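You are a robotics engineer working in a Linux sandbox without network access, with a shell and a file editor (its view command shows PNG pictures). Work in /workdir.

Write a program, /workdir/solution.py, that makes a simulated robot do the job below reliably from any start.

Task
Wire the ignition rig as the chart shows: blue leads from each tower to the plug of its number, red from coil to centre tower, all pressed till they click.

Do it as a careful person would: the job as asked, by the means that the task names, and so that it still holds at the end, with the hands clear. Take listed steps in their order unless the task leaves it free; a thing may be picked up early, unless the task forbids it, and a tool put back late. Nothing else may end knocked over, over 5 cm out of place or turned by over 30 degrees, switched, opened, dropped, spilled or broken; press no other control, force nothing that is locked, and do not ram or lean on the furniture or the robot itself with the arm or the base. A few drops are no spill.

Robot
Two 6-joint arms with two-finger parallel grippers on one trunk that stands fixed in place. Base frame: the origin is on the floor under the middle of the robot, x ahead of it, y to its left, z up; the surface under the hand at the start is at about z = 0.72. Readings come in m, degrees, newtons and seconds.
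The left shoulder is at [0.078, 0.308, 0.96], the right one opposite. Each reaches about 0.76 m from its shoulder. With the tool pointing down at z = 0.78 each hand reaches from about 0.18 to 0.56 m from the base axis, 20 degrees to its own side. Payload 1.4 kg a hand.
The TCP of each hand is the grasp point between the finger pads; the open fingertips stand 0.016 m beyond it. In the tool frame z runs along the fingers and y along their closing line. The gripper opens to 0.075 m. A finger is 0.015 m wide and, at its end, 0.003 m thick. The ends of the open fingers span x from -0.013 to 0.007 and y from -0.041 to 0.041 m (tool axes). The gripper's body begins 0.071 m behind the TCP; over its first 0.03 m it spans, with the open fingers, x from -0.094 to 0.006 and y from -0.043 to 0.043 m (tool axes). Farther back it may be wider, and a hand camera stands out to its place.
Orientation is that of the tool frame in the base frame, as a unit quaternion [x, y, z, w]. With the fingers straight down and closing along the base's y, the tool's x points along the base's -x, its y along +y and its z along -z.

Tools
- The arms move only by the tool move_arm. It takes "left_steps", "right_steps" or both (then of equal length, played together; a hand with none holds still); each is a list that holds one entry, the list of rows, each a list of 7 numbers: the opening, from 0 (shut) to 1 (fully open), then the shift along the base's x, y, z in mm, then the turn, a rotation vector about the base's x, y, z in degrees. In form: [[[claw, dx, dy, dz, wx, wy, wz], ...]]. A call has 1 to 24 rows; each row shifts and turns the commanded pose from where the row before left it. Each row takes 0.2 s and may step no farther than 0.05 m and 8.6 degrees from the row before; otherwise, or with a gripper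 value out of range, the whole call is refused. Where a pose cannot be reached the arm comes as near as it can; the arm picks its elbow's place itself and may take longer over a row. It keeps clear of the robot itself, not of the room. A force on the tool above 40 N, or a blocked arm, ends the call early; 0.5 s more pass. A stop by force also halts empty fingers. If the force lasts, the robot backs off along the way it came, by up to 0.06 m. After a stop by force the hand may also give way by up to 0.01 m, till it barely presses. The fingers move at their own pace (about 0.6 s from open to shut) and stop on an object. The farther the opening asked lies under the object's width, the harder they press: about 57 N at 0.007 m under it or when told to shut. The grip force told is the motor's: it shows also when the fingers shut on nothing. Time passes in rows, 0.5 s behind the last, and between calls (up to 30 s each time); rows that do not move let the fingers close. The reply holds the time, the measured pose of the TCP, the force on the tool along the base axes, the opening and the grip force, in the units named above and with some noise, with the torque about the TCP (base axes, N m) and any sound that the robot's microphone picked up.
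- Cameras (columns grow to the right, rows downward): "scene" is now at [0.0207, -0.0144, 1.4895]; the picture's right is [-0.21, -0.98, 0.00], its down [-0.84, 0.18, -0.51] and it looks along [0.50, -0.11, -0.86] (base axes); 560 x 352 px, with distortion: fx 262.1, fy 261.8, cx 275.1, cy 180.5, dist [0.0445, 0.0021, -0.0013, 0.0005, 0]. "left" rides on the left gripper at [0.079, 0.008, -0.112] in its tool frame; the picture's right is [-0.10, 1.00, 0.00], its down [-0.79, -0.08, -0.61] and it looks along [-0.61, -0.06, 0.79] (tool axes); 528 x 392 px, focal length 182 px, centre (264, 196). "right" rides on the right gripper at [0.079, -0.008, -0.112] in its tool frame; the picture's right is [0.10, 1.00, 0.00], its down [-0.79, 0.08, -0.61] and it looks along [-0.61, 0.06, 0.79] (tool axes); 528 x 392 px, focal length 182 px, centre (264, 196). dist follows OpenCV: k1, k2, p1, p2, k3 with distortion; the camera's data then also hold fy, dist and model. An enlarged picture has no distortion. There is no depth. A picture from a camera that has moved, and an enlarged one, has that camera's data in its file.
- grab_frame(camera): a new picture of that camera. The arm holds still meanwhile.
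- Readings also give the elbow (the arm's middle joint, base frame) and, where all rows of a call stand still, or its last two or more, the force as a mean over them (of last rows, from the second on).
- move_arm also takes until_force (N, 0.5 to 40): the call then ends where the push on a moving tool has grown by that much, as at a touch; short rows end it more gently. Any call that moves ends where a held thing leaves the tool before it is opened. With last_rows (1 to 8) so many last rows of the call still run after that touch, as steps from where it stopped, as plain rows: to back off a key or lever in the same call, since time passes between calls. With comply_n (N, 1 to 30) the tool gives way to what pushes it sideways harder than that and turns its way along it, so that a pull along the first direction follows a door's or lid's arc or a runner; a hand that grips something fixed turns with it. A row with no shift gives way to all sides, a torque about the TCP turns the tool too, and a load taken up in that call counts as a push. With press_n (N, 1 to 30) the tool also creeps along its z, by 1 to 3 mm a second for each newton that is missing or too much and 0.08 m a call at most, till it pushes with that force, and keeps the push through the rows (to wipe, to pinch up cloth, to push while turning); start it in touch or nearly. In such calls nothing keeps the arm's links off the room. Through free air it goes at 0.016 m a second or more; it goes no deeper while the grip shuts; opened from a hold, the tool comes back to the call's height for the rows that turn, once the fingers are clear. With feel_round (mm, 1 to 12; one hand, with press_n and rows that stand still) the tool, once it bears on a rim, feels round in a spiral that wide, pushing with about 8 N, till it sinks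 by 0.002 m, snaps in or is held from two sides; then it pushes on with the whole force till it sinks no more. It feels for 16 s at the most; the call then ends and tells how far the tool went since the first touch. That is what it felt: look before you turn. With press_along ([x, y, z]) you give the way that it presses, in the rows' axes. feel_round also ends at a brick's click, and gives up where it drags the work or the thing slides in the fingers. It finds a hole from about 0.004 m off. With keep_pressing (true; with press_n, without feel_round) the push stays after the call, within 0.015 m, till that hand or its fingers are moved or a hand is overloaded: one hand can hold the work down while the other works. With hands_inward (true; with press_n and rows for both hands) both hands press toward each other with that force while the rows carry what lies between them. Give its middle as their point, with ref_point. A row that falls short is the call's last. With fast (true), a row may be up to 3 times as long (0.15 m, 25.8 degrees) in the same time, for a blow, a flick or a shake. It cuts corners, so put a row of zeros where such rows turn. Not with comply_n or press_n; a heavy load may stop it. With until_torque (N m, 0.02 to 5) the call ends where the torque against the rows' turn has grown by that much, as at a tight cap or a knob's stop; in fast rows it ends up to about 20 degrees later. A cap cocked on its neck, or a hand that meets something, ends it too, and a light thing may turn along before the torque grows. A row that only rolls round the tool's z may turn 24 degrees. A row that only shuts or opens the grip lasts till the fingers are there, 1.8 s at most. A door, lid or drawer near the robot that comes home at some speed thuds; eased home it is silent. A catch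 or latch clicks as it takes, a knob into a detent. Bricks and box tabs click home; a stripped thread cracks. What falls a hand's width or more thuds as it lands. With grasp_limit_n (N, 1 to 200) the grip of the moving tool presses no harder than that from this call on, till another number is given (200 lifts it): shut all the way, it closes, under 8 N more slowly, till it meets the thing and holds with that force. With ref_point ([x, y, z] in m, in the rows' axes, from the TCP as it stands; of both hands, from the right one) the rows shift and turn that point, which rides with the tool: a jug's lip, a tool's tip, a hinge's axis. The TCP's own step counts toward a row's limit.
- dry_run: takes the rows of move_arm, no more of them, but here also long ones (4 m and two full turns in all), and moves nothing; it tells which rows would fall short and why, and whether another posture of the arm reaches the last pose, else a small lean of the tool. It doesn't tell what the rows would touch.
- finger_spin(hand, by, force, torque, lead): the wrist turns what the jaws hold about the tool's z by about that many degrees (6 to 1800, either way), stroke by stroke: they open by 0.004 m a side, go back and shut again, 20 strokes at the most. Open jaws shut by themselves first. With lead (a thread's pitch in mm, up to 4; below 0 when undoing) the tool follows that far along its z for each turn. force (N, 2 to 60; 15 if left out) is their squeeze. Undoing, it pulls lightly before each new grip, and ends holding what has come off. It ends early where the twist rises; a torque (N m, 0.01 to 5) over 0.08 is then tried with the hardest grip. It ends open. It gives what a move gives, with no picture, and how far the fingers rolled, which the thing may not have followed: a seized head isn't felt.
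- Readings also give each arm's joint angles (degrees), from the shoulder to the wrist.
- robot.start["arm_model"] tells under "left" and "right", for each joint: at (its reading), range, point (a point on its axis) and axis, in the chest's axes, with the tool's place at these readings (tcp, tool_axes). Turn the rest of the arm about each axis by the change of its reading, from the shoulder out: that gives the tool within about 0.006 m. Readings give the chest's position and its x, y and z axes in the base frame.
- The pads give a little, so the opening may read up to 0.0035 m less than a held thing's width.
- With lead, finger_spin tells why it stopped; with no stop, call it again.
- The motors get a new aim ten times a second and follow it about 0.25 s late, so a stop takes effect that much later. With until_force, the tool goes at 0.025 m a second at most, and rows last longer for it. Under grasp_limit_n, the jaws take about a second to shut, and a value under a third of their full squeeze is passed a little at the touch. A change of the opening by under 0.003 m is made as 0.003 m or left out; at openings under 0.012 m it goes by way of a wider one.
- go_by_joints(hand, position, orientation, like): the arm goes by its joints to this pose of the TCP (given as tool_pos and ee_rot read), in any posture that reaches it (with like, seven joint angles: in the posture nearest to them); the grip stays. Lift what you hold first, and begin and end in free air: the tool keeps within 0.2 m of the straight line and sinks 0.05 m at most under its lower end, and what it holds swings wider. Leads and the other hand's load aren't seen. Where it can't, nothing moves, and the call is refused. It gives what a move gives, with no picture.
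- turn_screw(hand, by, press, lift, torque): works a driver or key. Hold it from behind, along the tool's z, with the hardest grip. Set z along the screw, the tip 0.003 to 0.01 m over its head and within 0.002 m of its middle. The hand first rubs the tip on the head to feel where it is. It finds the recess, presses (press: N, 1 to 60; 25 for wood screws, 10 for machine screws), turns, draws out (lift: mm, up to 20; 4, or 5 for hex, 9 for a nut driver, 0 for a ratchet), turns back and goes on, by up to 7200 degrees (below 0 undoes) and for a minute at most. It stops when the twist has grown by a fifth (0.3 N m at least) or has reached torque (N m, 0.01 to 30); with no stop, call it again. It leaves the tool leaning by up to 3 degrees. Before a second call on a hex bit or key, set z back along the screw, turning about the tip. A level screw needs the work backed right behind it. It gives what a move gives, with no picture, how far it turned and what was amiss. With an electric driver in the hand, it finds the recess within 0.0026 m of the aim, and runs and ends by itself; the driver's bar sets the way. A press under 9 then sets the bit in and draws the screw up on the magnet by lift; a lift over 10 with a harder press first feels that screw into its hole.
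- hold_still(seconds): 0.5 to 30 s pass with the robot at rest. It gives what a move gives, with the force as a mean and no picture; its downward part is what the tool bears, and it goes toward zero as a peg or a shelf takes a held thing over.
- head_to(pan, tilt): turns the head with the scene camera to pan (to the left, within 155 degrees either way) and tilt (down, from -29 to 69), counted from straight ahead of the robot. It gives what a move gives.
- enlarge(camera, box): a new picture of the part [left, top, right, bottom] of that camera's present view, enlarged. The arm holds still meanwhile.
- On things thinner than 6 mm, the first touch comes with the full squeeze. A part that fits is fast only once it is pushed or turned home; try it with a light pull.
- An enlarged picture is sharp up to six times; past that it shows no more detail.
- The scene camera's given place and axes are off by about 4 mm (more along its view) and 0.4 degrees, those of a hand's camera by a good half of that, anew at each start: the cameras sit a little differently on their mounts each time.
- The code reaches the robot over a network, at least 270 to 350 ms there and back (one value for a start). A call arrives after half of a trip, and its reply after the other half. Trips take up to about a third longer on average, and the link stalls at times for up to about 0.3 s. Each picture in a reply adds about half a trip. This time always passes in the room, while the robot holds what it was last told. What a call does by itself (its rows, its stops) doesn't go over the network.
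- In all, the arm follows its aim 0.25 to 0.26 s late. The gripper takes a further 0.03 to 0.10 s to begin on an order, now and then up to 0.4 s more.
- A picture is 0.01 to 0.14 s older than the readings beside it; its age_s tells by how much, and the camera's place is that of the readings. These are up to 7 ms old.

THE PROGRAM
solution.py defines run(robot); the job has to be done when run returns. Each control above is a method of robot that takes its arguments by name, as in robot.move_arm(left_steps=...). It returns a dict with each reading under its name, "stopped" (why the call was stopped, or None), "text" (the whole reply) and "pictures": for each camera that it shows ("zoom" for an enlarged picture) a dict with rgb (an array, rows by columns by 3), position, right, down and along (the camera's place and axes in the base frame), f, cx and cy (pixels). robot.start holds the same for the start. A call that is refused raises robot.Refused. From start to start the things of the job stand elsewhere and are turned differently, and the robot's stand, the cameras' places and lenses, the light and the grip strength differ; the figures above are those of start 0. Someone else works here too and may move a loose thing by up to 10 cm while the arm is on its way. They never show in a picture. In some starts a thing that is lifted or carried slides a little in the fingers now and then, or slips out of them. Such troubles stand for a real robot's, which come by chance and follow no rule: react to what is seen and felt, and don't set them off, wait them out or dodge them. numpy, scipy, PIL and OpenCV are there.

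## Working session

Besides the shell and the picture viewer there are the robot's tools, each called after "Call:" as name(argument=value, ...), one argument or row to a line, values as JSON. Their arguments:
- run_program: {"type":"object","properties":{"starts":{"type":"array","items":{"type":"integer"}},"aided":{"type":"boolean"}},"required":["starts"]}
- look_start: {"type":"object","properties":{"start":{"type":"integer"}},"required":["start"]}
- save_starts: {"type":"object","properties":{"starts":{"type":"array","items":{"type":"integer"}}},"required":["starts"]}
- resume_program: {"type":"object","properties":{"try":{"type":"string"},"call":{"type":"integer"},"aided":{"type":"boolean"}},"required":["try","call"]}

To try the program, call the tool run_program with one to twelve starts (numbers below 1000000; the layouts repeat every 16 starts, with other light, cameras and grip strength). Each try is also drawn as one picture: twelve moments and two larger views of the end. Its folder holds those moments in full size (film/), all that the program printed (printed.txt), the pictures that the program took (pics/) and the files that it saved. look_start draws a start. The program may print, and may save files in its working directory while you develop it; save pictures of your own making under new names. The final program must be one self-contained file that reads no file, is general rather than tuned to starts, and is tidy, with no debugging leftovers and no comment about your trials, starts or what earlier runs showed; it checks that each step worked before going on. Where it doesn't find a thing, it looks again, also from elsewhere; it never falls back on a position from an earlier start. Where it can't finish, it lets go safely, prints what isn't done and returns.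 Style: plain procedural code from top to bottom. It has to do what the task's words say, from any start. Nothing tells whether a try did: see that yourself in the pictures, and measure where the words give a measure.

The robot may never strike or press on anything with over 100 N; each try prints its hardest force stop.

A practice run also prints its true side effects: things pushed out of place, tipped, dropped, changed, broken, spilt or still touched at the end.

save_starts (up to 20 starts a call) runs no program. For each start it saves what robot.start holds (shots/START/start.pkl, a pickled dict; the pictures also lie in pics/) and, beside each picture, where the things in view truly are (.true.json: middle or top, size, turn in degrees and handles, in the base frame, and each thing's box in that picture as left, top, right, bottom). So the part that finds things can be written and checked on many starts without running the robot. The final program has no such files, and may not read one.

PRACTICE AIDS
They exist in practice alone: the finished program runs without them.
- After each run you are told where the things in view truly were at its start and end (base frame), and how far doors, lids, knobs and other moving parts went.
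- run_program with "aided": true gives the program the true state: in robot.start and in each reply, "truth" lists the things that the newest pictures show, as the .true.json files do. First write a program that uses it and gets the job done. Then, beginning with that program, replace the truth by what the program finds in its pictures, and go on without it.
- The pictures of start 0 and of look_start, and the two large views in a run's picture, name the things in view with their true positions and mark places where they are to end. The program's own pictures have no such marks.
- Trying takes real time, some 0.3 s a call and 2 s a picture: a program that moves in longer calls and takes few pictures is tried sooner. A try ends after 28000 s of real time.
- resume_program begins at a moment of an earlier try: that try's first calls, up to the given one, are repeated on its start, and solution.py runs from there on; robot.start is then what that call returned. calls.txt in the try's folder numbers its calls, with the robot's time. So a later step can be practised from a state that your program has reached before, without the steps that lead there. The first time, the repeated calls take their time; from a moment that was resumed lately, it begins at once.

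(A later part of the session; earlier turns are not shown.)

```bash
cd /workdir; cat src/p8_air.py
```

```text
# ---------------------------------------------------------------- taking the boots of a hanging lead

TAKE_OPENING = 0.04
PINCH_OPENING = 0.03
STAND_OFF = 0.07
HANG = CABLE_LENGTH + 0.02


def hang_line(holder, q):
    """Top and bottom of the space in which a lead may hang from a hand."""
    top = forward(holder, q)[..., :3, 3]
    return top, top - HANG * UP


def hanging(holder):
    """The gaps that a lead hanging from a hand needs on a way."""
    def gaps(q):
        top, bottom = hang_line(holder, q[holder])
        return (np.minimum(bench_distance(bottom), trunk_distance(bottom)) - 0.04,
                sight_gap(top - 0.03 * UP, bottom, *body_balls(holder, q[holder])) - 0.075,
                sight_gap(top, bottom, *arm_balls(OTHER[holder], q[OTHER[holder]], FULL_OPENING)) - 0.09)
    return gaps


def well_inside(points):
    """The nearest places that are far enough from the table's edges and the chart for a lead to fall there."""
    return carry(rig_pose(), np.clip(to_rig(points), [0.0, -0.17, 0], [0.11, 0.25, 9]))


def off_table(points):
    return norm(points - well_inside(points))


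def hoist(hand):
    """Draw a held lead up until it hangs free. Gives False, and puts it back, where it is caught on something."""
    rest(OTHER[hand])
    mishaps, start = S.pops + S.stops, tool(hand)[:3, 3]
    care = {"until_force": min(20 + 6 * len(S.missed), 39)} if S.plugged or on_rig(start) else {}
    draw_to(hand, well_inside(np.r_[start[:2], 1.1]), 0.07, **care)
    if S.pops + S.stops == mishaps:
        return True
    S.missed.append(start)
    retrace()
    return False


def holding_cost(hand, T, q):
    """How poor a place and posture are for holding a lead up."""
    return 10 * off_table(T[:, :3, 3]) + 15 * np.maximum(0.2 - np.minimum(joint_room(hand, q), np.nan_to_num(q[:, 2]) - 0.35), 0)


def holding_places(hand, count, y, spread):
    """Random places between the arms at which to hold a lead up, some of them high, and what their height costs."""
    higher = 0.22 * S.random.random(count) ** 2.5
    places = [0.43, y, 1.24 if hand in S.held else 1.19] + S.random.normal(size=(count, 3)) * spread + np.outer(higher, UP)
    return places, 3 * higher


def holding_poses(hand, count):
    """Random poses in which a hand holds a lead up between the arms and leaves room for the other hand."""
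    s = SIDE[hand]
    yaw, pitch = s * S.random.uniform(-1.7, 0.2, count), S.random.uniform(-0.2, 1.0, count)
    R = turn(2, yaw) @ turn(1, np.pi / 2 + pitch) @ turn(2, S.random.uniform(-2.0, 2.0, count))
    places, cost = holding_places(hand, count, 0.03 * s, [0.05, 0.06, 0.02])
    T = pose(R, places)
    q = joints_for(hand, T)
    cost = cost + holding_cost(hand, T, q) + 12 * np.maximum((1.27 if hand in S.held else 1.2) - T[:, 2, 3], 0)
    if hand in S.held:  # a cable that leaves the tail upward may fall across the gripper
        cost = cost + 4 * np.maximum(-(T @ S.held[hand])[:, 2, 0] - 0.2, 0) + 2 * np.maximum(0.25 - pitch, 0)
    else:
        cost = cost + 3 * np.maximum(np.abs(R[:, 2, 0]) - 0.15, 0) + 0.5 * np.abs(yaw + 1.1 * s) + np.abs(pitch - 0.35)
    return T[cost < 3], q[cost < 3], cost[cost < 3]


def carry_to(hand, q, needs):
    """Bring a hand with its lead to the joint angles q; the free hand first makes room if it has to."""
    if arms_gap(hand, q, 0.01, joints(OTHER[hand]), opening(OTHER[hand])) < 0.04:
        say('make room')
        travel({OTHER[hand]: S.rest[OTHER[hand]]}, extra=hanging(hand))
    return travel({hand: q}, 0.12, needs)


def present(hand, lower_side=None):
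    """Hold a lead up, with the given direction of the tool pointing down as far as it can, or else in any new way."""
    T, q, cost = holding_poses(hand, 6000)
    cost = cost + 40 * np.maximum(0.06 - arms_gap(hand, q, 0.01, joints(OTHER[hand]), opening(OTHER[hand])), 0)
    if lower_side is None:
        cost = cost + 1.5 * np.cos(norm(rotvec(T[:, :3, :3] @ tool(hand)[:3, :3].T))) + 0.5 * S.random.normal(size=6) @ q.T
    else:
        cost = cost + 2 * T[:, 2, :3] @ lower_side + 0.5 * np.abs(q[:, 4] - np.pi / 2)
    return len(q) and carry_to(hand, q[cost.argmin()], hanging(hand))


def views_of_lead(holder, middle):
    """Pictures of a hanging lead from the free hand's camera, at places far apart, and from the scene camera."""
    hand = OTHER[holder]
    S.claw[hand] = FULL_OPENING
    ends = middle + 0.13 * np.vstack([np.eye(3), -np.eye(3)])
    usual = viewing_poses(hand, middle, 0.34, 0.44, (-0.3, 0.5), 14000)
    options = np.vstack([usual, viewing_poses(hand, middle, 0.27, 0.44, (-0.5, 0.75), 25000)])
    room = sight_gap(middle + 0.05 * UP, middle - 0.15 * UP, *arm_balls(hand, options, FULL_OPENING))
    eyes = (forward(hand, options) @ mount(hand))[:, :3, 3]
    cost = (0.4 * (sight_gap(eyes, middle, *arm_balls(holder, joints(holder), 0.01)) < 0.03) + 0.12 * (np.arange(len(options)) >= len(usual))
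            + 3 * np.maximum(0.34 - norm(eyes - middle), 0) + 4 * np.maximum(0.15 - room, 0) + 9 * (room < 0.11))
    sides = unit(eyes - middle)
    visited, views = [unit(camera_now("scene")[:3, 3] - middle)], []
    for _ in range(6 * bool(len(options))):
        novelty = np.min([norm(sides - side) for side in visited], 0).clip(max=0.8)
        k = (novelty - 0.1 * norm(options - joints(hand)) - cost - 9 * (novelty < 0.2)).argmax()
        if len(views) == 3 or novelty[k] < 0.2 or room[k] < 0.11:
            break
        visited.append(sides[k])
        if travel({hand: options[k]}, extra=hanging(holder)):
            views.append(look(hand, ends, 0.04))
    return views[::-1] + [look("scene", ends, 0.04)]


def own_length(views, colour, line, known):
    """How much of a line at least two pictures show as cable, apart from points that are known already."""
    seen = sum((sample(colours(view)[colour], project(view, line)) > 0.3)
               & (norm(project(view, line)[:, None] - project(view, known)).min(1) > 0.008 * view.scale) for view in views)
    return STEP * np.sum(seen >= 2)


def attached(lines, points):
    """Those of the lines that touch the points or, by way of each other, hang on them."""
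    joined = []
    for _ in range(3):
        known = cKDTree(np.vstack([points] + joined))
        joined = [line for line in lines if len(line) and known.query(line)[0].min() < 0.03]
    return joined


def air_around(top, lowest):
    """A test for points that are in the free air about a hand."""
    def around(points):
        near = (norm(points[..., :2] - top[:2]) < 0.22) & (points[..., 2] < top[2] + 0.12) & (points[..., 2] > lowest)
        near[near] = bench_distance(points[near]) > 0.025
        return near
    return around


def scan_lead(holder, colour, middle):
    """Look at the lead that hangs about a place. Gives its free boots, points all over it, and whether other leads hang on it."""
    top = tool(holder)[:3, 3]
    held = tool(holder) @ S.held[holder] if holder in S.held else None
    views, around = views_of_lead(holder, middle), air_around(top, 0.87)
    keep('air', views, holder, colour)
    if len(views) < 3:
        return [], top[None], False

    def free(points):
        return around(points) & (True if held is None else norm(points - carry(held, PIN_MIDDLE)) > 0.025)

    boots = [boot for boot in find_boots(views, colour, free) if held is None or norm(boot.pose[:3, 3] - held[:3, 3]) > 0.035]
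    lines = [boot.line[around(boot.line)] for boot in boots]
    lines += attached([line[around(line)] for line in trace_cables(views, colour, around)], np.vstack([top] + lines))
    lengths = [own_length(views, colour, line, np.vstack([top] + lines[:k])) for k, line in enumerate(lines)]
    lines = [line for k, line in enumerate(lines) if k < len(boots) or lengths[k] > 0.4 * STEP * len(line)]
    other_colour = "red" if colour == "blue" else "blue"
    tangled = (len(boots) > (2 if held is None else 1) or sum(sorted(lengths)[-2:]) > 1.5 * CABLE_LENGTH
               or any(len(boot.line) > 16 for boot in find_boots(views, other_colour, free)))
    if held is not None:
        tangled |= any(norm(boot.line - carry(held, TAIL_END)).min() + norm(np.diff(boot.line[::5], axis=0)).sum() > CABLE_LENGTH + 0.08
                       for boot in boots)
    say('scan', [(round(b.share, 2), 6 * len(b.line) - 6) for b in boots], [int(1000 * l) for l in lengths if l], 'tangled' * int(tangled))
    pins = [carry(boot.pose, np.outer([-0.3, 0.3, 1], PIN_TIP)) for boot in boots]
    return [boot.pose for boot in boots], np.vstack([top] + lines + pins), tangled


def lead_gap(hand, q, points):
    """Gap between an arm with its fingers ready and points of a lead, for each of several cases."""
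    centres, radii = arm_balls(hand, q, TAKE_OPENING)
    square = dot(centres, centres)[:, :, None] + dot(points, points)[:, None] - 2 * centres @ np.swapaxes(points, 1, 2)
    return (np.sqrt(np.maximum(square, 0)) - radii[:, None]).min((1, 2))


def hanging_twist(B):
    """The heading at which a cable would end up that leaves a boot's tail and bends straight down."""
    tail = -B[..., :3, 0]
    axis = np.cross(tail, -UP)
    pin = (rotation(unit(axis) * np.arccos(-tail[..., 2:].clip(-1, 1))) @ B[..., :3, 2:3])[..., 0]
    return np.arctan2(pin[..., 1], pin[..., 0])


def holder_moves(holder):
    """Ways to move the holding hand: joint angles, how the lead would move, the cost, and whether that is a guess."""
    T, count = tool(holder), 4000
    yaws = S.random.uniform(-2.2, 2.2, count)
    places, cost = holding_places(holder, count, 0.0, [0.06, 0.09, 0.03])
    level = pose(turn(2, yaws) @ T[:3, :3], places)
    q = joints_for(holder, level)
    cost = cost + holding_cost(holder, level, q) + 0.1 * np.abs(yaws)
    usable = np.flatnonzero(cost < 3)[:550]
    tilted, tilted_q, tilted_cost = (part[:400] for part in holding_poses(holder, count))
    moves = tilted @ inverse(T)
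    if holder in S.held:
        twist = hanging_twist(tilted @ S.held[holder]) - hanging_twist(T @ S.held[holder])
        root = carry(S.held[holder], [-0.07, 0, 0])
        moves = pose(turn(2, twist), carry(tilted, root)) @ pose(np.eye(3), -carry(T, root))
    return (np.vstack([q[usable], tilted_q]), np.vstack([level[usable] @ inverse(T), moves]),
            np.r_[cost[usable], 0.5 * tilted_cost + 1.6 + 1.5 * (1 - moves[:, 2, 2])],
            np.arange(len(usable) + len(moves)) >= len(usable))


def snag_costs(takes, points):
    """For each pose of the tool, how much of a lead lies where the fingers pass as they come in and shut."""
    x, y, z = np.moveaxis(carry(inverse(takes), points), -1, 0)
    within = np.minimum(0.021 - z, np.minimum(0.011 - x, x + 0.012 + 0.65 * (0.016 - z)))
    aside = 7 * np.clip((np.abs(y) - 0.005) / 0.008, 0, 1)
    threaded = 12 * np.clip(-(z + 0.004) / 0.008, 0, 1) * np.clip((x + 0.022) / 0.02, 0, 1)
    return (np.clip(within / 0.006, 0, 1) * np.maximum(aside, threaded) * (np.abs(y) < TAKE_OPENING / 2 + 0.015)).max(1)


def cheapest(cost, count, jitter):
    """Indices of so many of the low costs, picked a little at random."""
    return np.unravel_index(np.argsort(cost + S.random.uniform(0, jitter, cost.shape), None)[:count], cost.shape)


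def choose_take(holder, boots, points, grip_cost, guess_cost):
    """The cheapest way for the free hand to get one of the boots, with a move of the holding hand."""
    hand = OTHER[holder]
    q, moves, move_cost, guessed = holder_moves(holder)
    move_cost, best = move_cost + guess_cost * guessed, SimpleNamespace(cost=np.inf, guessed=False)
    for B in boots:
        takes = moves[:, None] @ B @ GRIPS
        near, far = joints_for(hand, takes), joints_for(hand, backed(takes, STAND_OFF))
        room = np.minimum(np.minimum(joint_room(hand, near), joint_room(hand, far) + 0.08), np.nan_to_num(near[..., 2]) - 0.4)
        behind = -carry(inverse(B @ GRIPS), points.mean(0))[:, 2]
        cost = (move_cost[:, None] + grip_cost + snag_costs(B @ GRIPS, points)
                + 30 * np.maximum(0.3 - room, 0) ** 2 + 99 * (room < 0.1)
                + 25 * np.maximum((0.97 if holder in S.held else 1.11) - takes[..., 2, 3], 0) + 10 * off_table(takes[..., :3, 3])
                + (20 * np.maximum(behind - 0.02, 0) + 3 * np.maximum(takes[..., 2, 2] - 0.3, 0)) * (holder not in S.held))
        m, g = cheapest(cost, 1200, 3.0)
        cost, others = cost[m, g], carry(moves[m], points[norm(points - carry(B, GRIP_POINT)) > 0.035])
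        for postures in np.nan_to_num([near[m, g], far[m, g]]):
            gap = np.minimum(arms_gap(hand, postures, TAKE_OPENING, q[m], 0.01), room_gaps(hand, postures, TAKE_OPENING).min(1))
            cost = cost + 60 * np.maximum(0.04 - gap, 0) + 99 * (gap < 0.018) + 100 * np.maximum(0.018 - lead_gap(hand, postures, others), 0)
        k = cost.argmin()
        if cost[k] < best.cost:
            best = SimpleNamespace(cost=cost[k], boot=B, index=g[k], guessed=guessed[m[k]],
                                   goals={holder: q[m[k]], hand: far[m[k], g[k]]})
    return best


def refit_boot(views, colour, start, spread, trust):
    """Fit a boot from a start and, if little of its outline is found, from starts rolled about its pin and its tail."""
    found, shares, _ = fit_boot(views, colour, start, spread, trust)
    if shares[0] < 0.7:
        for twist in ([0, 0, 0.6], [0, 0, -0.6], [0.35, 0, 0], [-0.35, 0, 0]):
            other, other_shares, _ = fit_boot(views, colour, found @ pose(rotation(twist), np.zeros(3)), spread, trust)
            if other_shares.sum() > shares.sum() + 0.08:
                found, shares = other, other_shares
    return found, shares


def follow_boot(hand, colour, B, doubt):
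    """Look at a hanging boot that should be near the pose B until it is found at rest. Gives its pose or None."""
    still = False
    for _ in range(5):
        views = boot_views(hand, B, 0.012 + 2 * doubt)
        spread = np.r_[[doubt] * 3, [0.06 + 10 * doubt] * 3]
        tries = S.random.normal(size=(4000, 6)) * spread
        start = likely_boots(views, colour, B @ pose(rotation(tries[:, 3:]), tries[:, :3]), 1)[0] if doubt > 0.004 else B
        found, shares = refit_boot(views, colour, start, np.minimum(spread, [0.003] * 3 + [0.15] * 3), 1.5 * spread)
        keep('hand', views, found); d = inverse(B) @ found
        say('   follow', shares.round(2), (d[:3, 3] * 1000).round(1), np.degrees(rotvec(d[:3, :3])).round())
        if shares.max() > 0.4 and shares[0] > 0.2:
            moved = norm(carry(found, GRIP_POINT) - carry(B, GRIP_POINT))
            if moved < 0.002 or (still and moved < 0.004):
                return found
            B, doubt, still = found, np.clip(moved / 2, 0.003, 0.008), True
        else:
            doubt = min(1.5 * doubt, 0.015)
    return None


def holds_boot(hand):
    return 0.0072 < opening(hand) < 0.0135


def holds_firmly(hand):
    """Whether the fingers have a boot's tail, and not just its thin end, about which it would pivot."""
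    return holds_boot(hand) and opening(hand) > 0.009


def measure_grip(hand, colour, doubt):
    """Find anew how the boot sits in the fingers. Gives whether the pictures showed it there."""
    views = boot_views(hand, tool(hand) @ S.held[hand], 0.012)
    spread = np.array([doubt, doubt, doubt, 0.2, 0.12, 0.08])
    found, shares, _ = fit_boot(views, colour, tool(hand) @ S.held[hand], spread, spread, GRIP_POINT)
    keep('hand', views, found); d = inverse(tool(hand) @ S.held[hand]) @ found
    say('   grip', hand, shares.round(2), ((carry(d, GRIP_POINT) - GRIP_POINT) * 1000).round(1), np.degrees(rotvec(d[:3, :3])).round())
    if shares[0] > 0.35:
        S.held[hand] = inverse(tool(hand)) @ found
    return shares[0] > 0.35


def let_go(hand, width, distance=0.05):
    """Open the fingers and draw them back."""
    S.held.pop(hand, None)
    set_grip(hand, width)
    T = tool(hand)
    for way in (backed(T, distance), shifted(backed(T, distance / 2), distance / 2 * UP), backed(T, distance / 2)):
        if joint_room(hand, joints_for(hand, way)) > 0:
            return not glide({hand: way}, 0.08)
    return False


def close_in(hand, colour, B, grip, doubt):
    """Bring the fingers round a boot in the air, looking again on the way, and shut them. Gives the boot's pose or None."""
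    for distance in (0.03, 0.0):
        B = follow_boot(hand, colour, B, doubt)
        if B is None or glide({hand: backed(B @ grip, distance)}, 0.06):
            return None
        settle(hand, backed(B @ grip, distance), tolerance=0.002 if distance else 0.001)
        doubt = 0.003
    set_grip(hand, 0.0)
    say('closed', opening(hand))
    return B


def shifted_grip(hand, grip):
    """The grip moved along the tail, away from the barrel or the cable that the fingers have shut on."""
    return shifted(grip, [-0.003, 0, 0]) if opening(hand) > 0.01 else backed(shifted(grip, [0.002, 0, 0]), -0.002)


def close_by(hand, T):
    """Whether a pose is so near that the fingers can go straight there."""
    return norm(T[:3, 3] - tool(hand)[:3, 3]) < 0.035


def shut_again(hand, colour, B, grip):
    """Open the fingers that stand round a boot, look at it anew and shut them at the grip. Gives the boot's pose."""
    set_grip(hand, PINCH_OPENING)
    found = follow_boot(hand, colour, B, 0.004)
    if found is not None and close_by(hand, found @ grip):
        B = found
    say('   again', found is not None, ((B @ grip - tool(hand))[:3, 3] * 1000).round(1))
    glide({hand: B @ grip}, 0.04)
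    settle(hand, B @ grip)
    set_grip(hand, 0.0)
    say('closed', opening(hand))
    return B


def shut_on_tail(hand, colour, B, grip):
    """Shut the fingers that stand round a boot's tail on it, up to three times. Gives the boot's pose."""
    for _ in range(3):
        B = shut_again(hand, colour, B, grip)
        if holds_firmly(hand):
            break
        grip = shifted_grip(hand, grip)
    return B


def confirm_grip(hand, colour, B, doubt):
    """Note a boot as held. Gives whether the opening and the pictures bear that out."""
    S.held[hand] = inverse(tool(hand)) @ B
    return holds_boot(hand) and measure_grip(hand, colour, doubt)


def hand_over(giver):
    """Bring the cable down in front of the hand that has its boot, so that it cannot fall across that hand, and let go of it."""
    taker, now, count = OTHER[giver], joints(giver), 1000
    T = tool(taker)
    span = max(norm(tool(giver)[:3, 3] - T[:3, 3]), 0.07)
    places = T[:3, 3] + min(span, 0.1) * unit(T[:3, 2] + S.random.normal(0, 0.6, (count, 3)))
    q = reach_for(giver, now + S.random.normal(0, 0.3, (count, 6)) * [0, 0, 0, 1, 1, 1], places)
    top, bottom = hang_line(giver, q)
    gap = np.minimum(arms_gap(giver, q, TAKE_OPENING, joints(taker), 0.01), room_gaps(giver, q, TAKE_OPENING).min(1))
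    cost = (25 * np.maximum(0.14 - sight_gap(top, bottom, *body_balls(taker, joints(taker))), 0) + 15 * np.maximum(top[:, 2] - T[2, 3], 0)
            + 25 * np.maximum(0.08 - sight_gap(top - 0.03 * UP, bottom, *body_balls(giver, q)), 0) + 0.7 * norm(q - now) + 100 * norm(top - places)
            + 100 * np.maximum(0.035 - gap, 0) + 20 * np.maximum(0.12 - np.minimum(joint_room(giver, q), q[:, 2] - 0.35), 0) + 10 * off_table(top))
    travel({giver: q[cost.argmin()]}, 0.08, lambda q: [3 * (span + 0.003 - norm(forward(giver, q[giver])[:, :3, 3] - T[:3, 3]))], 0.01)
    say('hand over', 'cost %.1f' % cost.min(), carry(inverse(T), tool(giver)[:3, 3]).round(2), (tool(giver) - T)[2, 3].round(2))
    rest_of_lead = carry(inverse(T), tool(giver)[:3, 3] - 0.05 * UP)
    let_go(giver, TAKE_OPENING, STAND_OFF)
    for most_lack in (0.005, 0.02):
        away = travel({giver: S.rest[giver]}, extra=hanging(taker), most_lack=most_lack)
        if present(taker, unit(unit(rest_of_lead) - S.held[taker][:3, 0])) and away:
            break


def lies_in_the_way(names, held_lead):
    """Whether a loose cable lies between two sockets, where a lead would trap it. Its places are noted."""
    course = np.linspace(*map(socket_place, names), 12) - 0.02 * UP
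    view = look("scene", course, 0.09)
    loose = []
    for colour in COLOURS:
        places, doubtful = unexplained_cable(view, colour, np.vstack([S.strands, held_lead]))
        loose.append(places[~doubtful | (cKDTree(S.seen_before).query(places)[0] > 0.018)])
    pixels = project(view, np.vstack(loose))
    apart = norm(pixels[:, None] - project(view, course)) / view.scale
    near = apart.min(1) < 0.04
    length = STEP * len(np.unique(np.floor(pixels[near] / view.scale / STEP), axis=0))
    keep('way', view, pixels, near); say('in the way', round(length, 3))
    S.in_the_way = course[apart.argmin(1)[near & (length > 0.09)]]
    return length > 0.09


def take_boot(holder, plan):
    """Get the free hand a boot of the lead that hangs from the holder. Gives what went wrong, or None."""
    hand = OTHER[holder]
    grip_cost, missed, drop = grip_costs(plan, hand), 0.0, 0.19 if holder in S.held else 0.08
    for attempt in range(8):
        if not (holds_boot(holder) if holder in S.held else holds_cable(holder)):
            return "lost"
        root = carry(tool(holder) @ S.held[holder], [-0.07, 0, 0]) if holder in S.held else tool(holder)[:3, 3]
        boots, points, tangled = scan_lead(holder, plan.colour, root - drop * UP)
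        if tangled:
            boots, points, tangled = scan_lead(holder, plan.colour, (points.min(0) + points.max(0)) / 2)
        drop = np.clip(0.72 * (points[0, 2] - points[:, 2].min()), 0.16 if holder in S.held else 0.07, 0.22)
        if tangled:
            S.tangles += 1
            return "tangled"
        if plan.clearings < 2 and len(open_jobs()) > 1 and lies_in_the_way(plan.names, points):
            plan.clearings += 1
            return "in the way"
        take = choose_take(holder, boots, points, grip_cost + missed, 0.7 * attempt)
        say('take cost %.1f' % take.cost, *([take.guessed, np.degrees([LEANS[take.index], TILTS[take.index]]).round()] if take.cost < 99 else []))
        if take.cost > 4.5 + 1.5 * take.guessed + (0.9 + 0.4 * take.guessed) * attempt + 2 * plan.given_up:
            present(holder)
            continue
        if take.guessed:
            carry_to(holder, take.goals[holder], hanging(holder))
            continue
        B, carried = inverse(tool(holder)) @ take.boot, carry(inverse(tool(holder)), points)
        S.claw[hand] = TAKE_OPENING
        if not travel(take.goals, 0.12, lambda q: [lead_gap(hand, q[hand], carry(forward(holder, q[holder]), carried)) - 0.04]):
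            continue
        wait(1.5)
        B = close_in(hand, plan.colour, tool(holder) @ B, GRIPS[take.index], 0.008)
        if B is not None and opening(hand) > 0.004 and not holds_firmly(hand):
            B = shut_on_tail(hand, plan.colour, B, shifted_grip(hand, GRIPS[take.index]))
        if B is not None and confirm_grip(hand, plan.colour, B, 0.002):
            say('plan cost %.1f' % heading_costs(plan).min())
            if holder not in S.held:
                hand_over(holder)
            return None
        missed = missed + 1.2 * np.exp(-((LEANS - LEANS[take.index]) / 0.35) ** 2)
        let_go(hand, TAKE_OPENING, STAND_OFF)
        retrace()
    plan.given_up += 1
    return "no grip"


def clings(hand):
    """Whether a cable may cling to a hand that should be empty, as far as pictures from several sides tell."""
    top = tool(hand)[:3, 3]
    views, around = views_of_lead(hand, top - 0.05 * UP), air_around(top, 0.98)
    keep('cling', views, hand)
    lengths = [own_length(views, colour, line[around(line)], top[None]) for colour in COLOURS for line in trace_cables(views, colour, around)]
    say('clings', len(views), np.round(lengths, 2))
    return len(views) < 3 or max(lengths, default=0) > 0.07


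def come_away(hand):
    """Let go of a lead for good. Before the hand rests, it is held up over the table and turned till nothing clings to it."""
    say('come away', hand)
    let_go(hand, FULL_OPENING if room_gaps(hand, joints(hand), FULL_OPENING).min() > 0.005 else TAKE_OPENING)
    S.claw[hand] = FULL_OPENING
    for lower_side in ([0, 0, 2], [2, 0, 1], None, None, [2, 0, 2], None):
        if tool(hand)[2, 3] > 1.15 or hoist(hand):
            present(hand, lower_side)
            if not clings(hand):
                break
    rest(OTHER[hand], hand)


def give_up(hand):
    """Let go of a boot; the other hand may still hold the lead."""
    if OTHER[hand] in S.held:
        let_go(hand, TAKE_OPENING, STAND_OFF)
    else:
        come_away(hand)


def over_cables(hand, q):
    """Gap between an arm and the space over the rig that plugged cables may fill."""
    centres, radii = arm_balls(hand, q, TAKE_OPENING)
    x, y, z = np.moveaxis(to_rig(centres), -1, 0)
    return (box_distance(np.abs(x - 0.01) - 0.15, np.abs(y) - 0.15, z - (0.89 if S.plugged else 0.0)) - radii).min(-1)


def trailing_ways(hand, count):
    """Random ways to trail a lead out beside the rig, away from the table's edge: three postures, the place and the cost of each."""
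    right = S.random.random(count) < 0.4
    y = np.where(right, S.random.uniform(-0.205, -0.185, count), S.random.uniform(0.215, 0.25, count))
    middle = carry(rig_pose(), np.c_[S.random.normal(0.06, 0.01, count), y, TABLE_Z + S.random.uniform(0.04, 0.08, count)])
    way = rig_pose()[:3, 0] + np.outer(0.15 * right, rig_pose()[:3, 1])
    T = frame(S.random.normal(0, 0.45, (count, 3)) - UP, S.random.normal(size=(count, 3)), middle)
    first, last = 0.09 - 0.12 * S.random.random((count, 1)) ** 3, -0.08 + 0.08 * S.random.random((count, 1)) ** 2
    q = np.array([joints_for(hand, shifted(T, along * way + height * UP))
                  for along, height in ((first, 0.27), (0.3 * first + 0.7 * last, 0.15), (last, 0.0))])
    cost = 4 * right + 10 * middle[:, 2] + 0.3 * norm(q[0] - joints(hand)) - 10 * (first - last)[:, 0]
    if hand in S.held:  # the cable should leave the tail toward where it trails
        cost = cost + 1.2 * dot((T @ S.held[hand])[:, :3, 0], unit(way - 0.4 * UP))
    index = np.flatnonzero(np.minimum(joint_room(hand, q), np.nan_to_num(q[..., 2]) - 0.35).min(0) > 0.05)[:1500]
    return q[:, index], middle[index], cost[index]


def lay_down(hand):
    """Lay the hanging lead on the table, where the fewest cables are, and let go of it."""
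    rest(OTHER[hand])
    (high, halfway, low), middle, cost = trailing_ways(hand, 30000)
    if len(cost):
        gap = np.min([room_gaps(hand, low, FULL_OPENING).min(1) + 0.008, strand_gap(hand, low, TAKE_OPENING), over_cables(hand, low) + 0.01], 0)
        apart = (to_rig(np.vstack([S.loose, S.strands]))[:, :2] - to_rig(middle)[:, None, :2]) / [0.15, 0.05]
        crowd = np.exp(-dot(apart, apart)).sum(1)
        cost = cost + 150 * np.maximum(0.03 - gap, 0) + 2 * crowd / (crowd.max() + 10)
        for k, most_lack in zip(np.argsort(cost)[::5], (0.006, 0.008, 0.012, 0.02)):
            say('lay down', hand, to_rig(middle[k]).round(2), crowd[k].round(), crowd.max().round(), gap[k].round(3), len(cost))
            draw_to(hand, np.r_[forward(hand, high[k])[:2, 3], tool(hand)[2, 3]], 0.1)
            if travel({hand: high[k]}, 0.1, lambda q: ()) and all(travel({hand: q[k]}, 0.07, lambda q: (), most_lack) for q in (halfway, low)):
                break
    come_away(hand)
```

```bash
cd /workdir; cat src/p4_see.py; cat src/dev_tail.py lib.py
```

```text
# ---------------------------------------------------------------- seeing boots
# A boot's frame has its origin in the middle of the barrel, z along the pin and the tail toward -x.

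PIN_TIP = np.array([0.0, 0.0, 0.028])
PIN_MIDDLE = np.array([0.0, 0.0, 0.02])
TAIL_END = np.array([-0.023, 0.0, -0.0045])
BOOT_TOP = np.array([0.0, 0.0, -0.012])
BARREL_BASE = 0.012
PITCH = 0.00025  # of the grid on which a socket's top is searched
BODY, BRASS, CABLE = range(3)


def rings(axis, through, profile):
    """Points on circles about a line along a coordinate axis; the profile lists station and radius."""
    a = np.linspace(0, 2 * np.pi, 24, endpoint=False)
    points = [np.roll(np.c_[0 * a + station, r * np.cos(a), r * np.sin(a)], axis, 1) for station, r in profile]
    return np.vstack(points) + through


# Each part: its colour, its surface, and how many points mark its outline.
BOOT_PARTS = (
    (BODY, rings(2, 0, [(-0.012, 0.007), (-0.009, 0.0085), (0.0105, 0.0085), (0.012, 0.008)]), 40),
    (BODY, rings(0, TAIL_END * UP, [(0.0, 0.0062), (-0.008, 0.006), (-0.023, 0.0044)]), 28),
    (BRASS, rings(2, 0, [(0.012, 0.0028), (0.0265, 0.0028), (0.028, 0.0018)]), 36),
    (CABLE, rings(0, TAIL_END * UP, [(-0.023, 0.0029), (-0.029, 0.0029)]), 16))
OUTLINE_COLOUR = np.concatenate([[colour] * count for colour, _, count in BOOT_PARTS])


def spread_directions(count):
    k = np.arange(count) + 0.5
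    z = 1 - 2 * k / count
    return heading(2.399963 * k) * np.sqrt(1 - z * z)[:, None] + z[:, None] * UP


def colours(view):
    """How blue, red, brassy, yellow (as brass that mirrors red things is too) and dark each pixel is."""
    if not hasattr(view, "colours"):
        r, g, b = np.moveaxis(np.log(cv2.GaussianBlur(view.rgb.astype(np.float32), (0, 0), 0.7) + 6), -1, 0)
        view.colours = {
            "blue": np.clip((b - r - 0.3) / 0.5, 0, 1) * np.clip((b - g - 0.12) / 0.12, 0, 1),
            "red": np.clip((r - g - 0.25) / 0.55, 0, 1) * np.clip((b - g + 0.2 * (r - g) + 0.04) / 0.08, 0, 1),
            "brass": np.clip((g - b - 0.2) / 0.35, 0, 1) * np.clip((0.55 * (g - b) - (r - g) + 0.04) / 0.08, 0, 1),
            "yellow": np.clip((g - b - 0.3 - 0.25 * np.maximum(r - g, 0)) / 0.2, 0, 1),
            "dark": np.clip((5.2 - np.maximum(np.maximum(r, g), b)) / 0.7, 0, 3)}
    return view.colours


def boot_outline(sight):
    """Points on a boot's outline as seen along sight, their outward normals, and which of them show."""
    across = frame(sight, np.roll(sight, 1) * [1, -2, 3] + 0.01, np.zeros(3))[:3, :2]
    canvas = np.full((160, 160), -1, np.int16)
    points, normals = [], []
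    for k in sorted(range(4), key=lambda k: -[0, 0, sight[2], -sight[0]][k]):
        hull = cv2.convexHull((BOOT_PARTS[k][1] @ across * 2000 + 80).astype(np.float32))
        cv2.fillConvexPoly(canvas, (hull * 16).astype(np.int32), BOOT_PARTS[k][0], shift=4)
    for _, surface, count in BOOT_PARTS:
        loop = surface[cv2.convexHull((surface @ across * 2000).astype(np.float32), returnPoints=False)[:, 0]]
        loop = np.vstack([loop, loop[:1]])
        gone = np.r_[0, np.cumsum(norm(np.diff(loop @ across, axis=0)))]
        at = (np.arange(count) + 0.5) / count * gone[-1]
        points.append(np.stack([np.interp(at, gone, c) for c in loop.T], -1))
        normals.append(unit(np.cross(np.diff(loop, axis=0)[np.searchsorted(gone, at) - 1], sight)))
    points, normals = np.vstack(points), np.vstack(normals)
    within, beyond = (canvas[tuple(np.rint((points + d * normals) @ across * 2000 + 80).astype(int).T[::-1])]
                      for d in (-0.0008, 0.0008))
    cut_end = (points[:, 0] < -0.0285)
    return points, normals, (within == OUTLINE_COLOUR) & (beyond != OUTLINE_COLOUR) & ~cut_end


SIGHTS = spread_directions(400)
OUTLINES = [np.array(part) for part in zip(*map(boot_outline, SIGHTS))]


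def outline_match(view, colour, poses, outline, reach):
    """For each pose and outline point, how clearly the picture changes colour there (at most 1)."""
    maps = colours(view)
    layers = np.dstack([maps["dark" if colour == "blue" else "red"], maps["brass"], maps[colour]])
    points, normals, shown = outline
    local = (inverse(view.T) @ poses).astype(np.float32)
    values = []
    for d in (-min(reach, 0.002), reach):
        p = (points + d * normals).astype(np.float32) @ np.swapaxes(local[:, :3, :3], 1, 2) + local[:, None, :3, 3]
        pixels = view.centre.astype(np.float32) + view.f * p[..., :2] / np.maximum(p[..., 2:], 0.01)
        values.append(sample(layers, pixels, np.nan)[:, np.arange(len(OUTLINE_COLOUR)), OUTLINE_COLOUR])
    return np.nan_to_num(np.clip(np.minimum(values[0] - values[1], 2 * values[0] - 0.4), -0.3, 1)) * shown


def likely_boots(views, colour, poses, count):
    """The few poses, all unlike each other, that fit the pictures best."""
    score = 0
    for view in views:
        nearest = (dot((unit(poses[:, :3, 3] - view.T[:3, 3]))[:, None], np.swapaxes(poses[:, :3, :3], 1, 2)) @ SIGHTS.T).argmax(1)
        score = score + outline_match(view, colour, poses, [part[nearest] for part in OUTLINES], 0.003).sum(1)
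    found = []
    for _ in range(count):
        found.append(poses[score.argmax()])
        score[norm(carry(poses, TAIL_END) - carry(found[-1], TAIL_END)) < 0.018] = -np.inf
    return found


def fit_boot(views, colour, start, spread, trust=None, pivot=np.zeros(3)):
    """Refine a boot's pose; the first view counts as exact and the others may be off a little.

    Spread is how far to search along and about the boot's own axes through the pivot, and trust how far it may stray.
    Gives the pose and, for each view, the share of the outline that was found and how far off the view is.
    """
    slack = np.repeat([0.0015 if view.camera == views[0].camera else 0.003 for view in views[1:]], 3)
    trust = np.r_[np.full(6, 9.0) if trust is None else trust, slack]
    mean, covariance = np.zeros(len(trust)), np.diag(np.r_[spread, slack] ** 2)
    for reach in np.geomspace(0.003, 0.0006, 14):
        tries = S.random.multivariate_normal(mean, covariance, 260, method="cholesky")
        tries[0] = mean
        poses = start @ pose(rotation(tries[:, 3:6]), tries[:, :3] + pivot) @ pose(np.eye(3), -pivot)
        score, shares = -0.7 * dot(tries / trust, tries / trust), []
        for k, view in enumerate(views):
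            outline = boot_outline(unit(poses[0, :3, 3] - view.T[:3, 3]) @ poses[0, :3, :3])
            moved = shifted(poses, tries[:, 3 + 3 * k:6 + 3 * k] * (k > 0))
            match = outline_match(view, colour, moved, outline, max(reach, 1.3 * depth(view, start[:3, 3]) / view.f)).sum(1)
            score = score + match
            shares.append(match[0] / outline[2].sum())
        best = tries[np.argsort(-score)[:26]]
        covariance = 0.35 * covariance + 0.65 * (best - mean).T @ (best - mean) / len(best)
        mean = best.mean(0)
    return start @ shifted(nudge(mean[:6]), pivot) @ pose(np.eye(3), -pivot), np.array(shares), np.r_[0, 0, 0, mean[6:]].reshape(-1, 3)


def brass_rays(view):
    """Lines of sight to the brassy spots of a picture that have the size of a pin."""
    _, _, stats, centres = cv2.connectedComponentsWithStats((colours(view)["brass"] > 0.4).astype(np.uint8))
    area = stats[1:, cv2.CC_STAT_AREA] / view.scale ** 2
    order = np.argsort(-area)
    return rays(view, centres[1:][order[(area[order] > 5e-6) & (area[order] < 3e-4)][:80]])


def colour_near(views, places, kind, reach):
    """The share of the pictures that show a colour near each place; a place outside a picture counts half."""
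    total = 0.0
    for view in views:
        apart = cv2.distanceTransform((colours(view)[kind] < 0.5).astype(np.uint8), cv2.DIST_L2, 3)
        got = sample(apart, project(view, places), np.nan) * depth(view, places) / view.f
        total = total + np.nan_to_num(np.exp(-(got / reach) ** 4), nan=0.5)
    return total / len(views)


def find_pins(views, colour, region):
    """Places in a region where the pictures agree on a brassy spot near a lead, the likeliest first."""
    eyes, sights = [view.T[:3, 3] for view in views], [brass_rays(view) for view in views]
    places = [np.zeros((0, 3))]
    for i, j in combinations(range(len(views)), 2):
        a, b, span = sights[i][:, None], sights[j], eyes[j] - eyes[i]
        c = dot(a, b)
        on_a = eyes[i] + a * ((dot(a, span) - c * dot(b, span)) / (1.000001 - c * c))[..., None]
        on_b = eyes[j] + b * dot(on_a - eyes[j], b)[..., None]
        places.append(((on_a + on_b) / 2)[(np.abs(c) < 0.96) & (norm(on_a - on_b) < 0.009)])
    places = np.vstack(places)
    places, pins = places[region(places)], []
    score = (colour_near(views, places, "brass", 0.009) + colour_near(views, places, colour, 0.055)
             + colour_near(views, places, "dark" if colour == "blue" else "red", 0.018))
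    while len(places) and score.max() > 1.8:
        group = norm(places - places[score.argmax()]) < 0.012
        pins.append(places[group].mean(0))
        places, score = places[~group], score[~group]
    return pins


def ring_templates(scale):
    """What the edges of a socket's hole, sleeve and top look like from above: by direction, and in all."""
    x, y = np.meshgrid(*[np.arange(-44, 45) * PITCH / scale] * 2)
    r, angle = np.hypot(x, y), np.arctan2(y, x)
    band = sum(weight * np.exp(-((r - radius) / 0.0004) ** 2) / radius for radius, weight in ((0.0039, 1.0), (0.0047, 0.6), (0.00905, 0.8)))
    return [(band * part / band.sum()).astype(np.float32) for part in (np.cos(2 * angle), np.sin(2 * angle), 1.0)]


RING_SCALES = np.linspace(0.944, 1.056, 9)
RINGS = [ring_templates(scale) for scale in RING_SCALES]


def peak(score, within):
    """Weights that average over the places whose score is near the best."""
    weight = np.maximum(score - score.max() + within, 0)
    return weight / weight.sum()


def beside_boots(view, boots):
    """A picture that is 0 where the boots show and 1 elsewhere."""
    free = np.ones(view.rgb.shape[:2], np.float32)
    for B in boots:
        for _, surface, _ in BOOT_PARTS:
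            cv2.fillConvexPoly(free, cv2.convexHull(project(view, carry(B, surface)).astype(np.int32)), 0)
    return free


def cable_over(view, place, radius, boots=(), thickest=1.0):
    """How much of a level disc a picture shows covered by cable, beside the boots; red counts once the red lead is in.

    Cables that look thicker than the given radius are nearer to the camera and don't count.
    """
    disc = np.vstack([r * heading(np.arange(0, 2 * np.pi, 0.0005 / r)) for r in np.arange(0.0005, radius, 0.0005)])
    cable = (colours(view)["blue"] > 0.4) | ((colours(view)["red"] > 0.75) & ({"coil", "centre tower"} <= set(S.plugged)))
    limit = thickest * view.f / depth(view, place)
    thin = cv2.distanceTransform(cable.astype(np.uint8), cv2.DIST_L2, 5) < limit
    cable &= thin.all() or cv2.distanceTransform(thin.astype(np.uint8), cv2.DIST_L2, 5) > 1.5 * limit
    return sample(beside_boots(view, boots) * cable, project(view, place + disc)).mean()


def find_hole(view, guess, reach, boots=()):
    """Where a socket's hole is, with the range taken from its size, and how clearly it shows (at most 0.8) past the boots."""
    steps = np.arange(-95, 96) * PITCH
    grid = guess + np.stack(np.broadcast_arrays(steps, steps[:, None], 0.0), -1)
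    glare = cv2.erode((view.rgb.min(2) > 248).astype(np.uint8), np.ones((7, 7), np.uint8))
    pixels = project(view, grid)
    shown = cv2.erode(sample(beside_boots(view, boots) * (1 - glare), pixels), np.ones((5, 5)))
    flat = cv2.GaussianBlur(sample(np.log(view.rgb.astype(np.float32) + 25), pixels), (0, 0), 0.8)
    gx, gy = (cv2.Sobel(flat, -1, *order, scale=0.125) for order in ((1, 0), (0, 1)))
    weight = shown / (dot(gx, gx) + dot(gy, gy) + 0.001)
    images = weight * (dot(gx, gx) - dot(gy, gy)), 2 * weight * dot(gx, gy), shown
    cosine, sine, seen = np.swapaxes([[cv2.filter2D(image, -1, part) for image, part in zip(images, ring)] for ring in RINGS], 0, 1)
    score = (cosine + sine) / (seen + 0.25) * (norm(grid - guess) < reach)
    weight, eye = peak(score, 0.04), view.T[:3, 3]
    scale = 1 + (weight.sum((1, 2)) @ RING_SCALES - 1) * np.clip((score.max() - 0.35) / 0.25, 0.2, 1)
    return eye + (np.tensordot(weight.sum(0), grid, 2) - eye) / scale, score.max()


def centre_pin(view, colour, B):
    """The shift across the line of sight that lays a boot's pin on its picture, and the share of its outline that is found."""
    sight = unit(carry(B, PIN_TIP) - view.T[:3, 3])
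    steps = np.arange(-12, 13) * 0.0002
    shifts = np.stack(np.meshgrid(steps, steps), -1).reshape(-1, 2) @ frame(sight, B[:3, 0], sight)[:3, :2].T
    outline = boot_outline(sight @ B[:3, :3])
    weight = np.where(OUTLINE_COLOUR == BRASS, 1.0, 0.03) * outline[2]
    score = sum(outline_match(view, colour, shifted(B, shifts), outline, reach) for reach in (0.0004, 0.0009)) @ weight / (2 * weight.sum())
    return peak(score - 6000 * dot(shifts, shifts), 0.05) @ shifts, score.max()


def boot_views(hand, B, margin):
    """Close pictures of a boot from a hand's camera and from each other camera that sees it."""
    others = [camera for camera in ("scene", OTHER[hand]) if in_sight(camera, carry(B, PIN_TIP / 2))
              and not (camera in S.held and sight_gap(camera_now(camera)[:3, 3], B[:3, 3], (tool(camera) @ S.held[camera])[None, :3, 3], 0.02) < 0)]
    return [look(camera, carry(B, np.array([PIN_TIP, TAIL_END, -PIN_TIP / 2])), margin) for camera in [hand] + others]

# ================= development only
import pickle, os, time, sys, glob
np.set_printoptions(precision=4, suppress=True, linewidth=200)
_call = call
LIMIT = 1e9
class Enough(Exception): pass
DEV = SimpleNamespace(n=0, log=[], t0=time.process_time())
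def call(name, **arguments):
    if S.last['time_s'] > LIMIT: say('TIME'); raise Enough()
    r = _call(name, **arguments); DEV.n += 1
    if r.get('stopped'): say('STOP', r['stopped'].split('hand)')[-1][:70])
    known = ('left', 'right', 'time_s', 'chest', 'head', 'stopped', 'text', 'pictures', 'truth')
    extra = {a: b for a, b in r.items() if not a.startswith(known + ('stops so',)) and 'times' not in a and a != 'taken'}
    if extra: say(str(extra)[:200])
    if r.get('stopped') and 'blocked' in r['stopped']: keep('blocked')
    if r.get('stopped') and 'limit' in r['stopped'] and min(tool(h)[2, 3] for h in SIDE) > 0.93:
        last = S.last; pic = S.robot.grab_frame(camera='scene'); DEV.n += 1; keep('stop', pic['pictures']['scene']['rgb'], r['text'], getattr(S, 'trail', None)); say('air stop', F('left').round(), F('right').round())
    return r
def say(*a):
    import re
    t = re.sub(r'np\.\w+\(([^)]*)\)', r'\1', ' '.join(str(x) for x in a)).replace("'", '')
    print('[%d %.0fs cpu%.0f]' % (DEV.n, S.last['time_s'], time.process_time() - DEV.t0), t, flush=True, file=open('log.txt', 'a'))
def checkpoint(tag='', **more):
    d = {k: v for k, v in vars(S).items() if k != 'robot'}; d['last'] = {a: b for a, b in S.last.items() if a != 'pictures'}
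    pickle.dump((d, more), open('ck_%04d%s.pkl' % (DEV.n, tag), 'wb')); say('checkpoint', tag)
def restore(robot, path):
    d, more = pickle.load(open(glob.glob('/workdir/runs/' + path + '*.pkl')[0], 'rb')); vars(S).update(d); S.robot = robot
    DEV.n = int(path.split('ck_')[1][:4])
    return more
def savelog(): pickle.dump(DEV.log, open('log.pkl', 'wb'))
def auto(robot):
    for f in sorted(glob.glob('/workdir/runs/*/ck_*.pkl'), reverse=True):
        d, more = pickle.load(open(f, 'rb'))
        if abs(d['last']['time_s'] - robot.start['time_s']) < 3 and all(np.allclose(d['last'][h + '_tool_pos'], robot.start[h + '_tool_pos'], atol=6e-4) for h in SIDE):
            S.pops = S.stops = S.tangles = 0; S.plans = {}; S.unclicked = []; S.seen_before = S.in_the_way = np.zeros((0, 3)); vars(S).update(d); S.robot = robot; take_readings(robot.start); DEV.n = int(f.split('ck_')[1][:4]); print('restored', f)
            return more
    raise RuntimeError('no checkpoint')
def keep(tag, *things):
    def strip(x):
        if isinstance(x, (list, tuple)): return type(x)(strip(y) for y in x)
        if isinstance(x, SimpleNamespace): return SimpleNamespace(**{k: v for k, v in vars(x).items() if k != 'colours'})
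        return x
    st = {k: v for k, v in vars(S).items() if k not in ('robot', 'scene', 'hand_view', 'plans')}; st['last'] = {a: b for a, b in S.last.items() if a != 'pictures'}
    pickle.dump((strip(things), st), open('keep_%04d_%s.pkl' % (DEV.n, tag), 'wb'))
def F(h): return np.array(S.last.get(h + '_mean force', S.last[h + '_force']))
def guarded(f, default=None):
    def g(*a):
        import traceback
        try: return f(*a)
        except Enough: raise
        except Exception:
            say('CRASH', traceback.format_exc()[-900:]); raise
    return g
wire, clear_sockets, next_job, press_loose, drag_aside = guarded(wire), guarded(clear_sockets), guarded(next_job), guarded(press_loose), drag_aside
_run = run
def run(robot):
    try:
        if robot.start['time_s'] > 1:
            more = auto(robot)
            wire(more['names'], colour_at(more['names'][0]))
            if not ONE: clear_sockets(); wire_all()
            rest(*SIDE)
        else: _run(robot)
    except Enough: pass
    print('plugged', len(S.plugged), 'time', int(S.last['time_s']), 'calls', DEV.n)
ONE = False
import pickle,glob,json,sys,time,os
for _f in sorted(glob.glob('/workdir/src/p[1-9]_*.py')): exec(compile(open(_f).read(),_f,'exec'))
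np.set_printoptions(precision=4,suppress=True,linewidth=200)
def state(path):
    d,more=pickle.load(open(glob.glob('/workdir/runs/'+path+'*.pkl')[0],'rb')); take_readings(d['last']); vars(S).update(d); return more
def pic(f,cam):
    f=glob.glob('/workdir/runs/'+f+'*.png')[0]
    c=json.load(open(f[:-4]+'.json')); c['rgb']=cv2.imread(f)[...,::-1].copy(); return make_view(cam,c)
def draw_boot(view,T,k=2,half=0.04,size=400,im=None):
    pts,nr,sh=boot_outline(unit(T[:3,3]-view.T[:3,3])@T[:3,:3])
    c=project(view,T[:3,3]); k=size/(2*half*view.f/depth(view,T[:3,3]))
    M=np.array([[k,0,size/2-k*c[0]],[0,k,size/2-k*c[1]]])
    im=cv2.warpAffine(view.rgb,M,(size,size),flags=cv2.INTER_CUBIC)
    im=(255*(im/255.)**0.7).astype(np.uint8)
    for p,cl in zip(project(view,carry(T,pts[sh])),OUTLINE_COLOUR[sh]):
        u=M@np.r_[p,1]; cv2.circle(im,(int(u[0]*8),int(u[1]*8)),9,[(0,255,0),(255,0,255),(255,255,0)][cl],-1,cv2.LINE_AA,3)
    return im
def sheet(ims,cols,out='/workdir/v/a.png',labels=None):
    h=max(i.shape[0] for i in ims); w=max(i.shape[1] for i in ims); rows=-(-len(ims)//cols)
    M=np.zeros((rows*h,cols*w,3),np.uint8)
    for n,i in enumerate(ims):
        i=i.copy()
        if labels: cv2.putText(i,str(labels[n]),(3,14),0,0.45,(255,255,0),1,cv2.LINE_AA)
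        M[n//cols*h:n//cols*h+i.shape[0],n%cols*w:n%cols*w+i.shape[1]]=i
    cv2.imwrite(out,M[...,::-1])
PAL=[(255,255,0),(0,255,0),(255,0,255),(0,255,255),(255,128,0),(255,255,255),(128,255,128),(255,128,128),(0,0,0)]
def draw_lines(view,lines):
    im=view.rgb.copy()
    for n,l in enumerate(lines):
        u=project(view,l); cv2.polylines(im,[(u*8).astype(np.int32)],False,PAL[n%9],1,cv2.LINE_AA,3)
        for e in (0,-1): cv2.circle(im,tuple(u[e].astype(int)),3,PAL[n%9],1)
        cv2.putText(im,'%d'%(len(l)*6-6),tuple(u[len(u)//2].astype(int)+3),0,0.4,PAL[n%9],1,cv2.LINE_AA)
    return im
def F(h): return np.array(S.last[h+"_force"])
def kept(f):
    things,st=pickle.load(open(f,'rb')); take_readings(st['last']); vars(S).update(st); return things
def keep(*a): pass
def say(*a):
    if os.environ.get("SAY"): print(*a)
```

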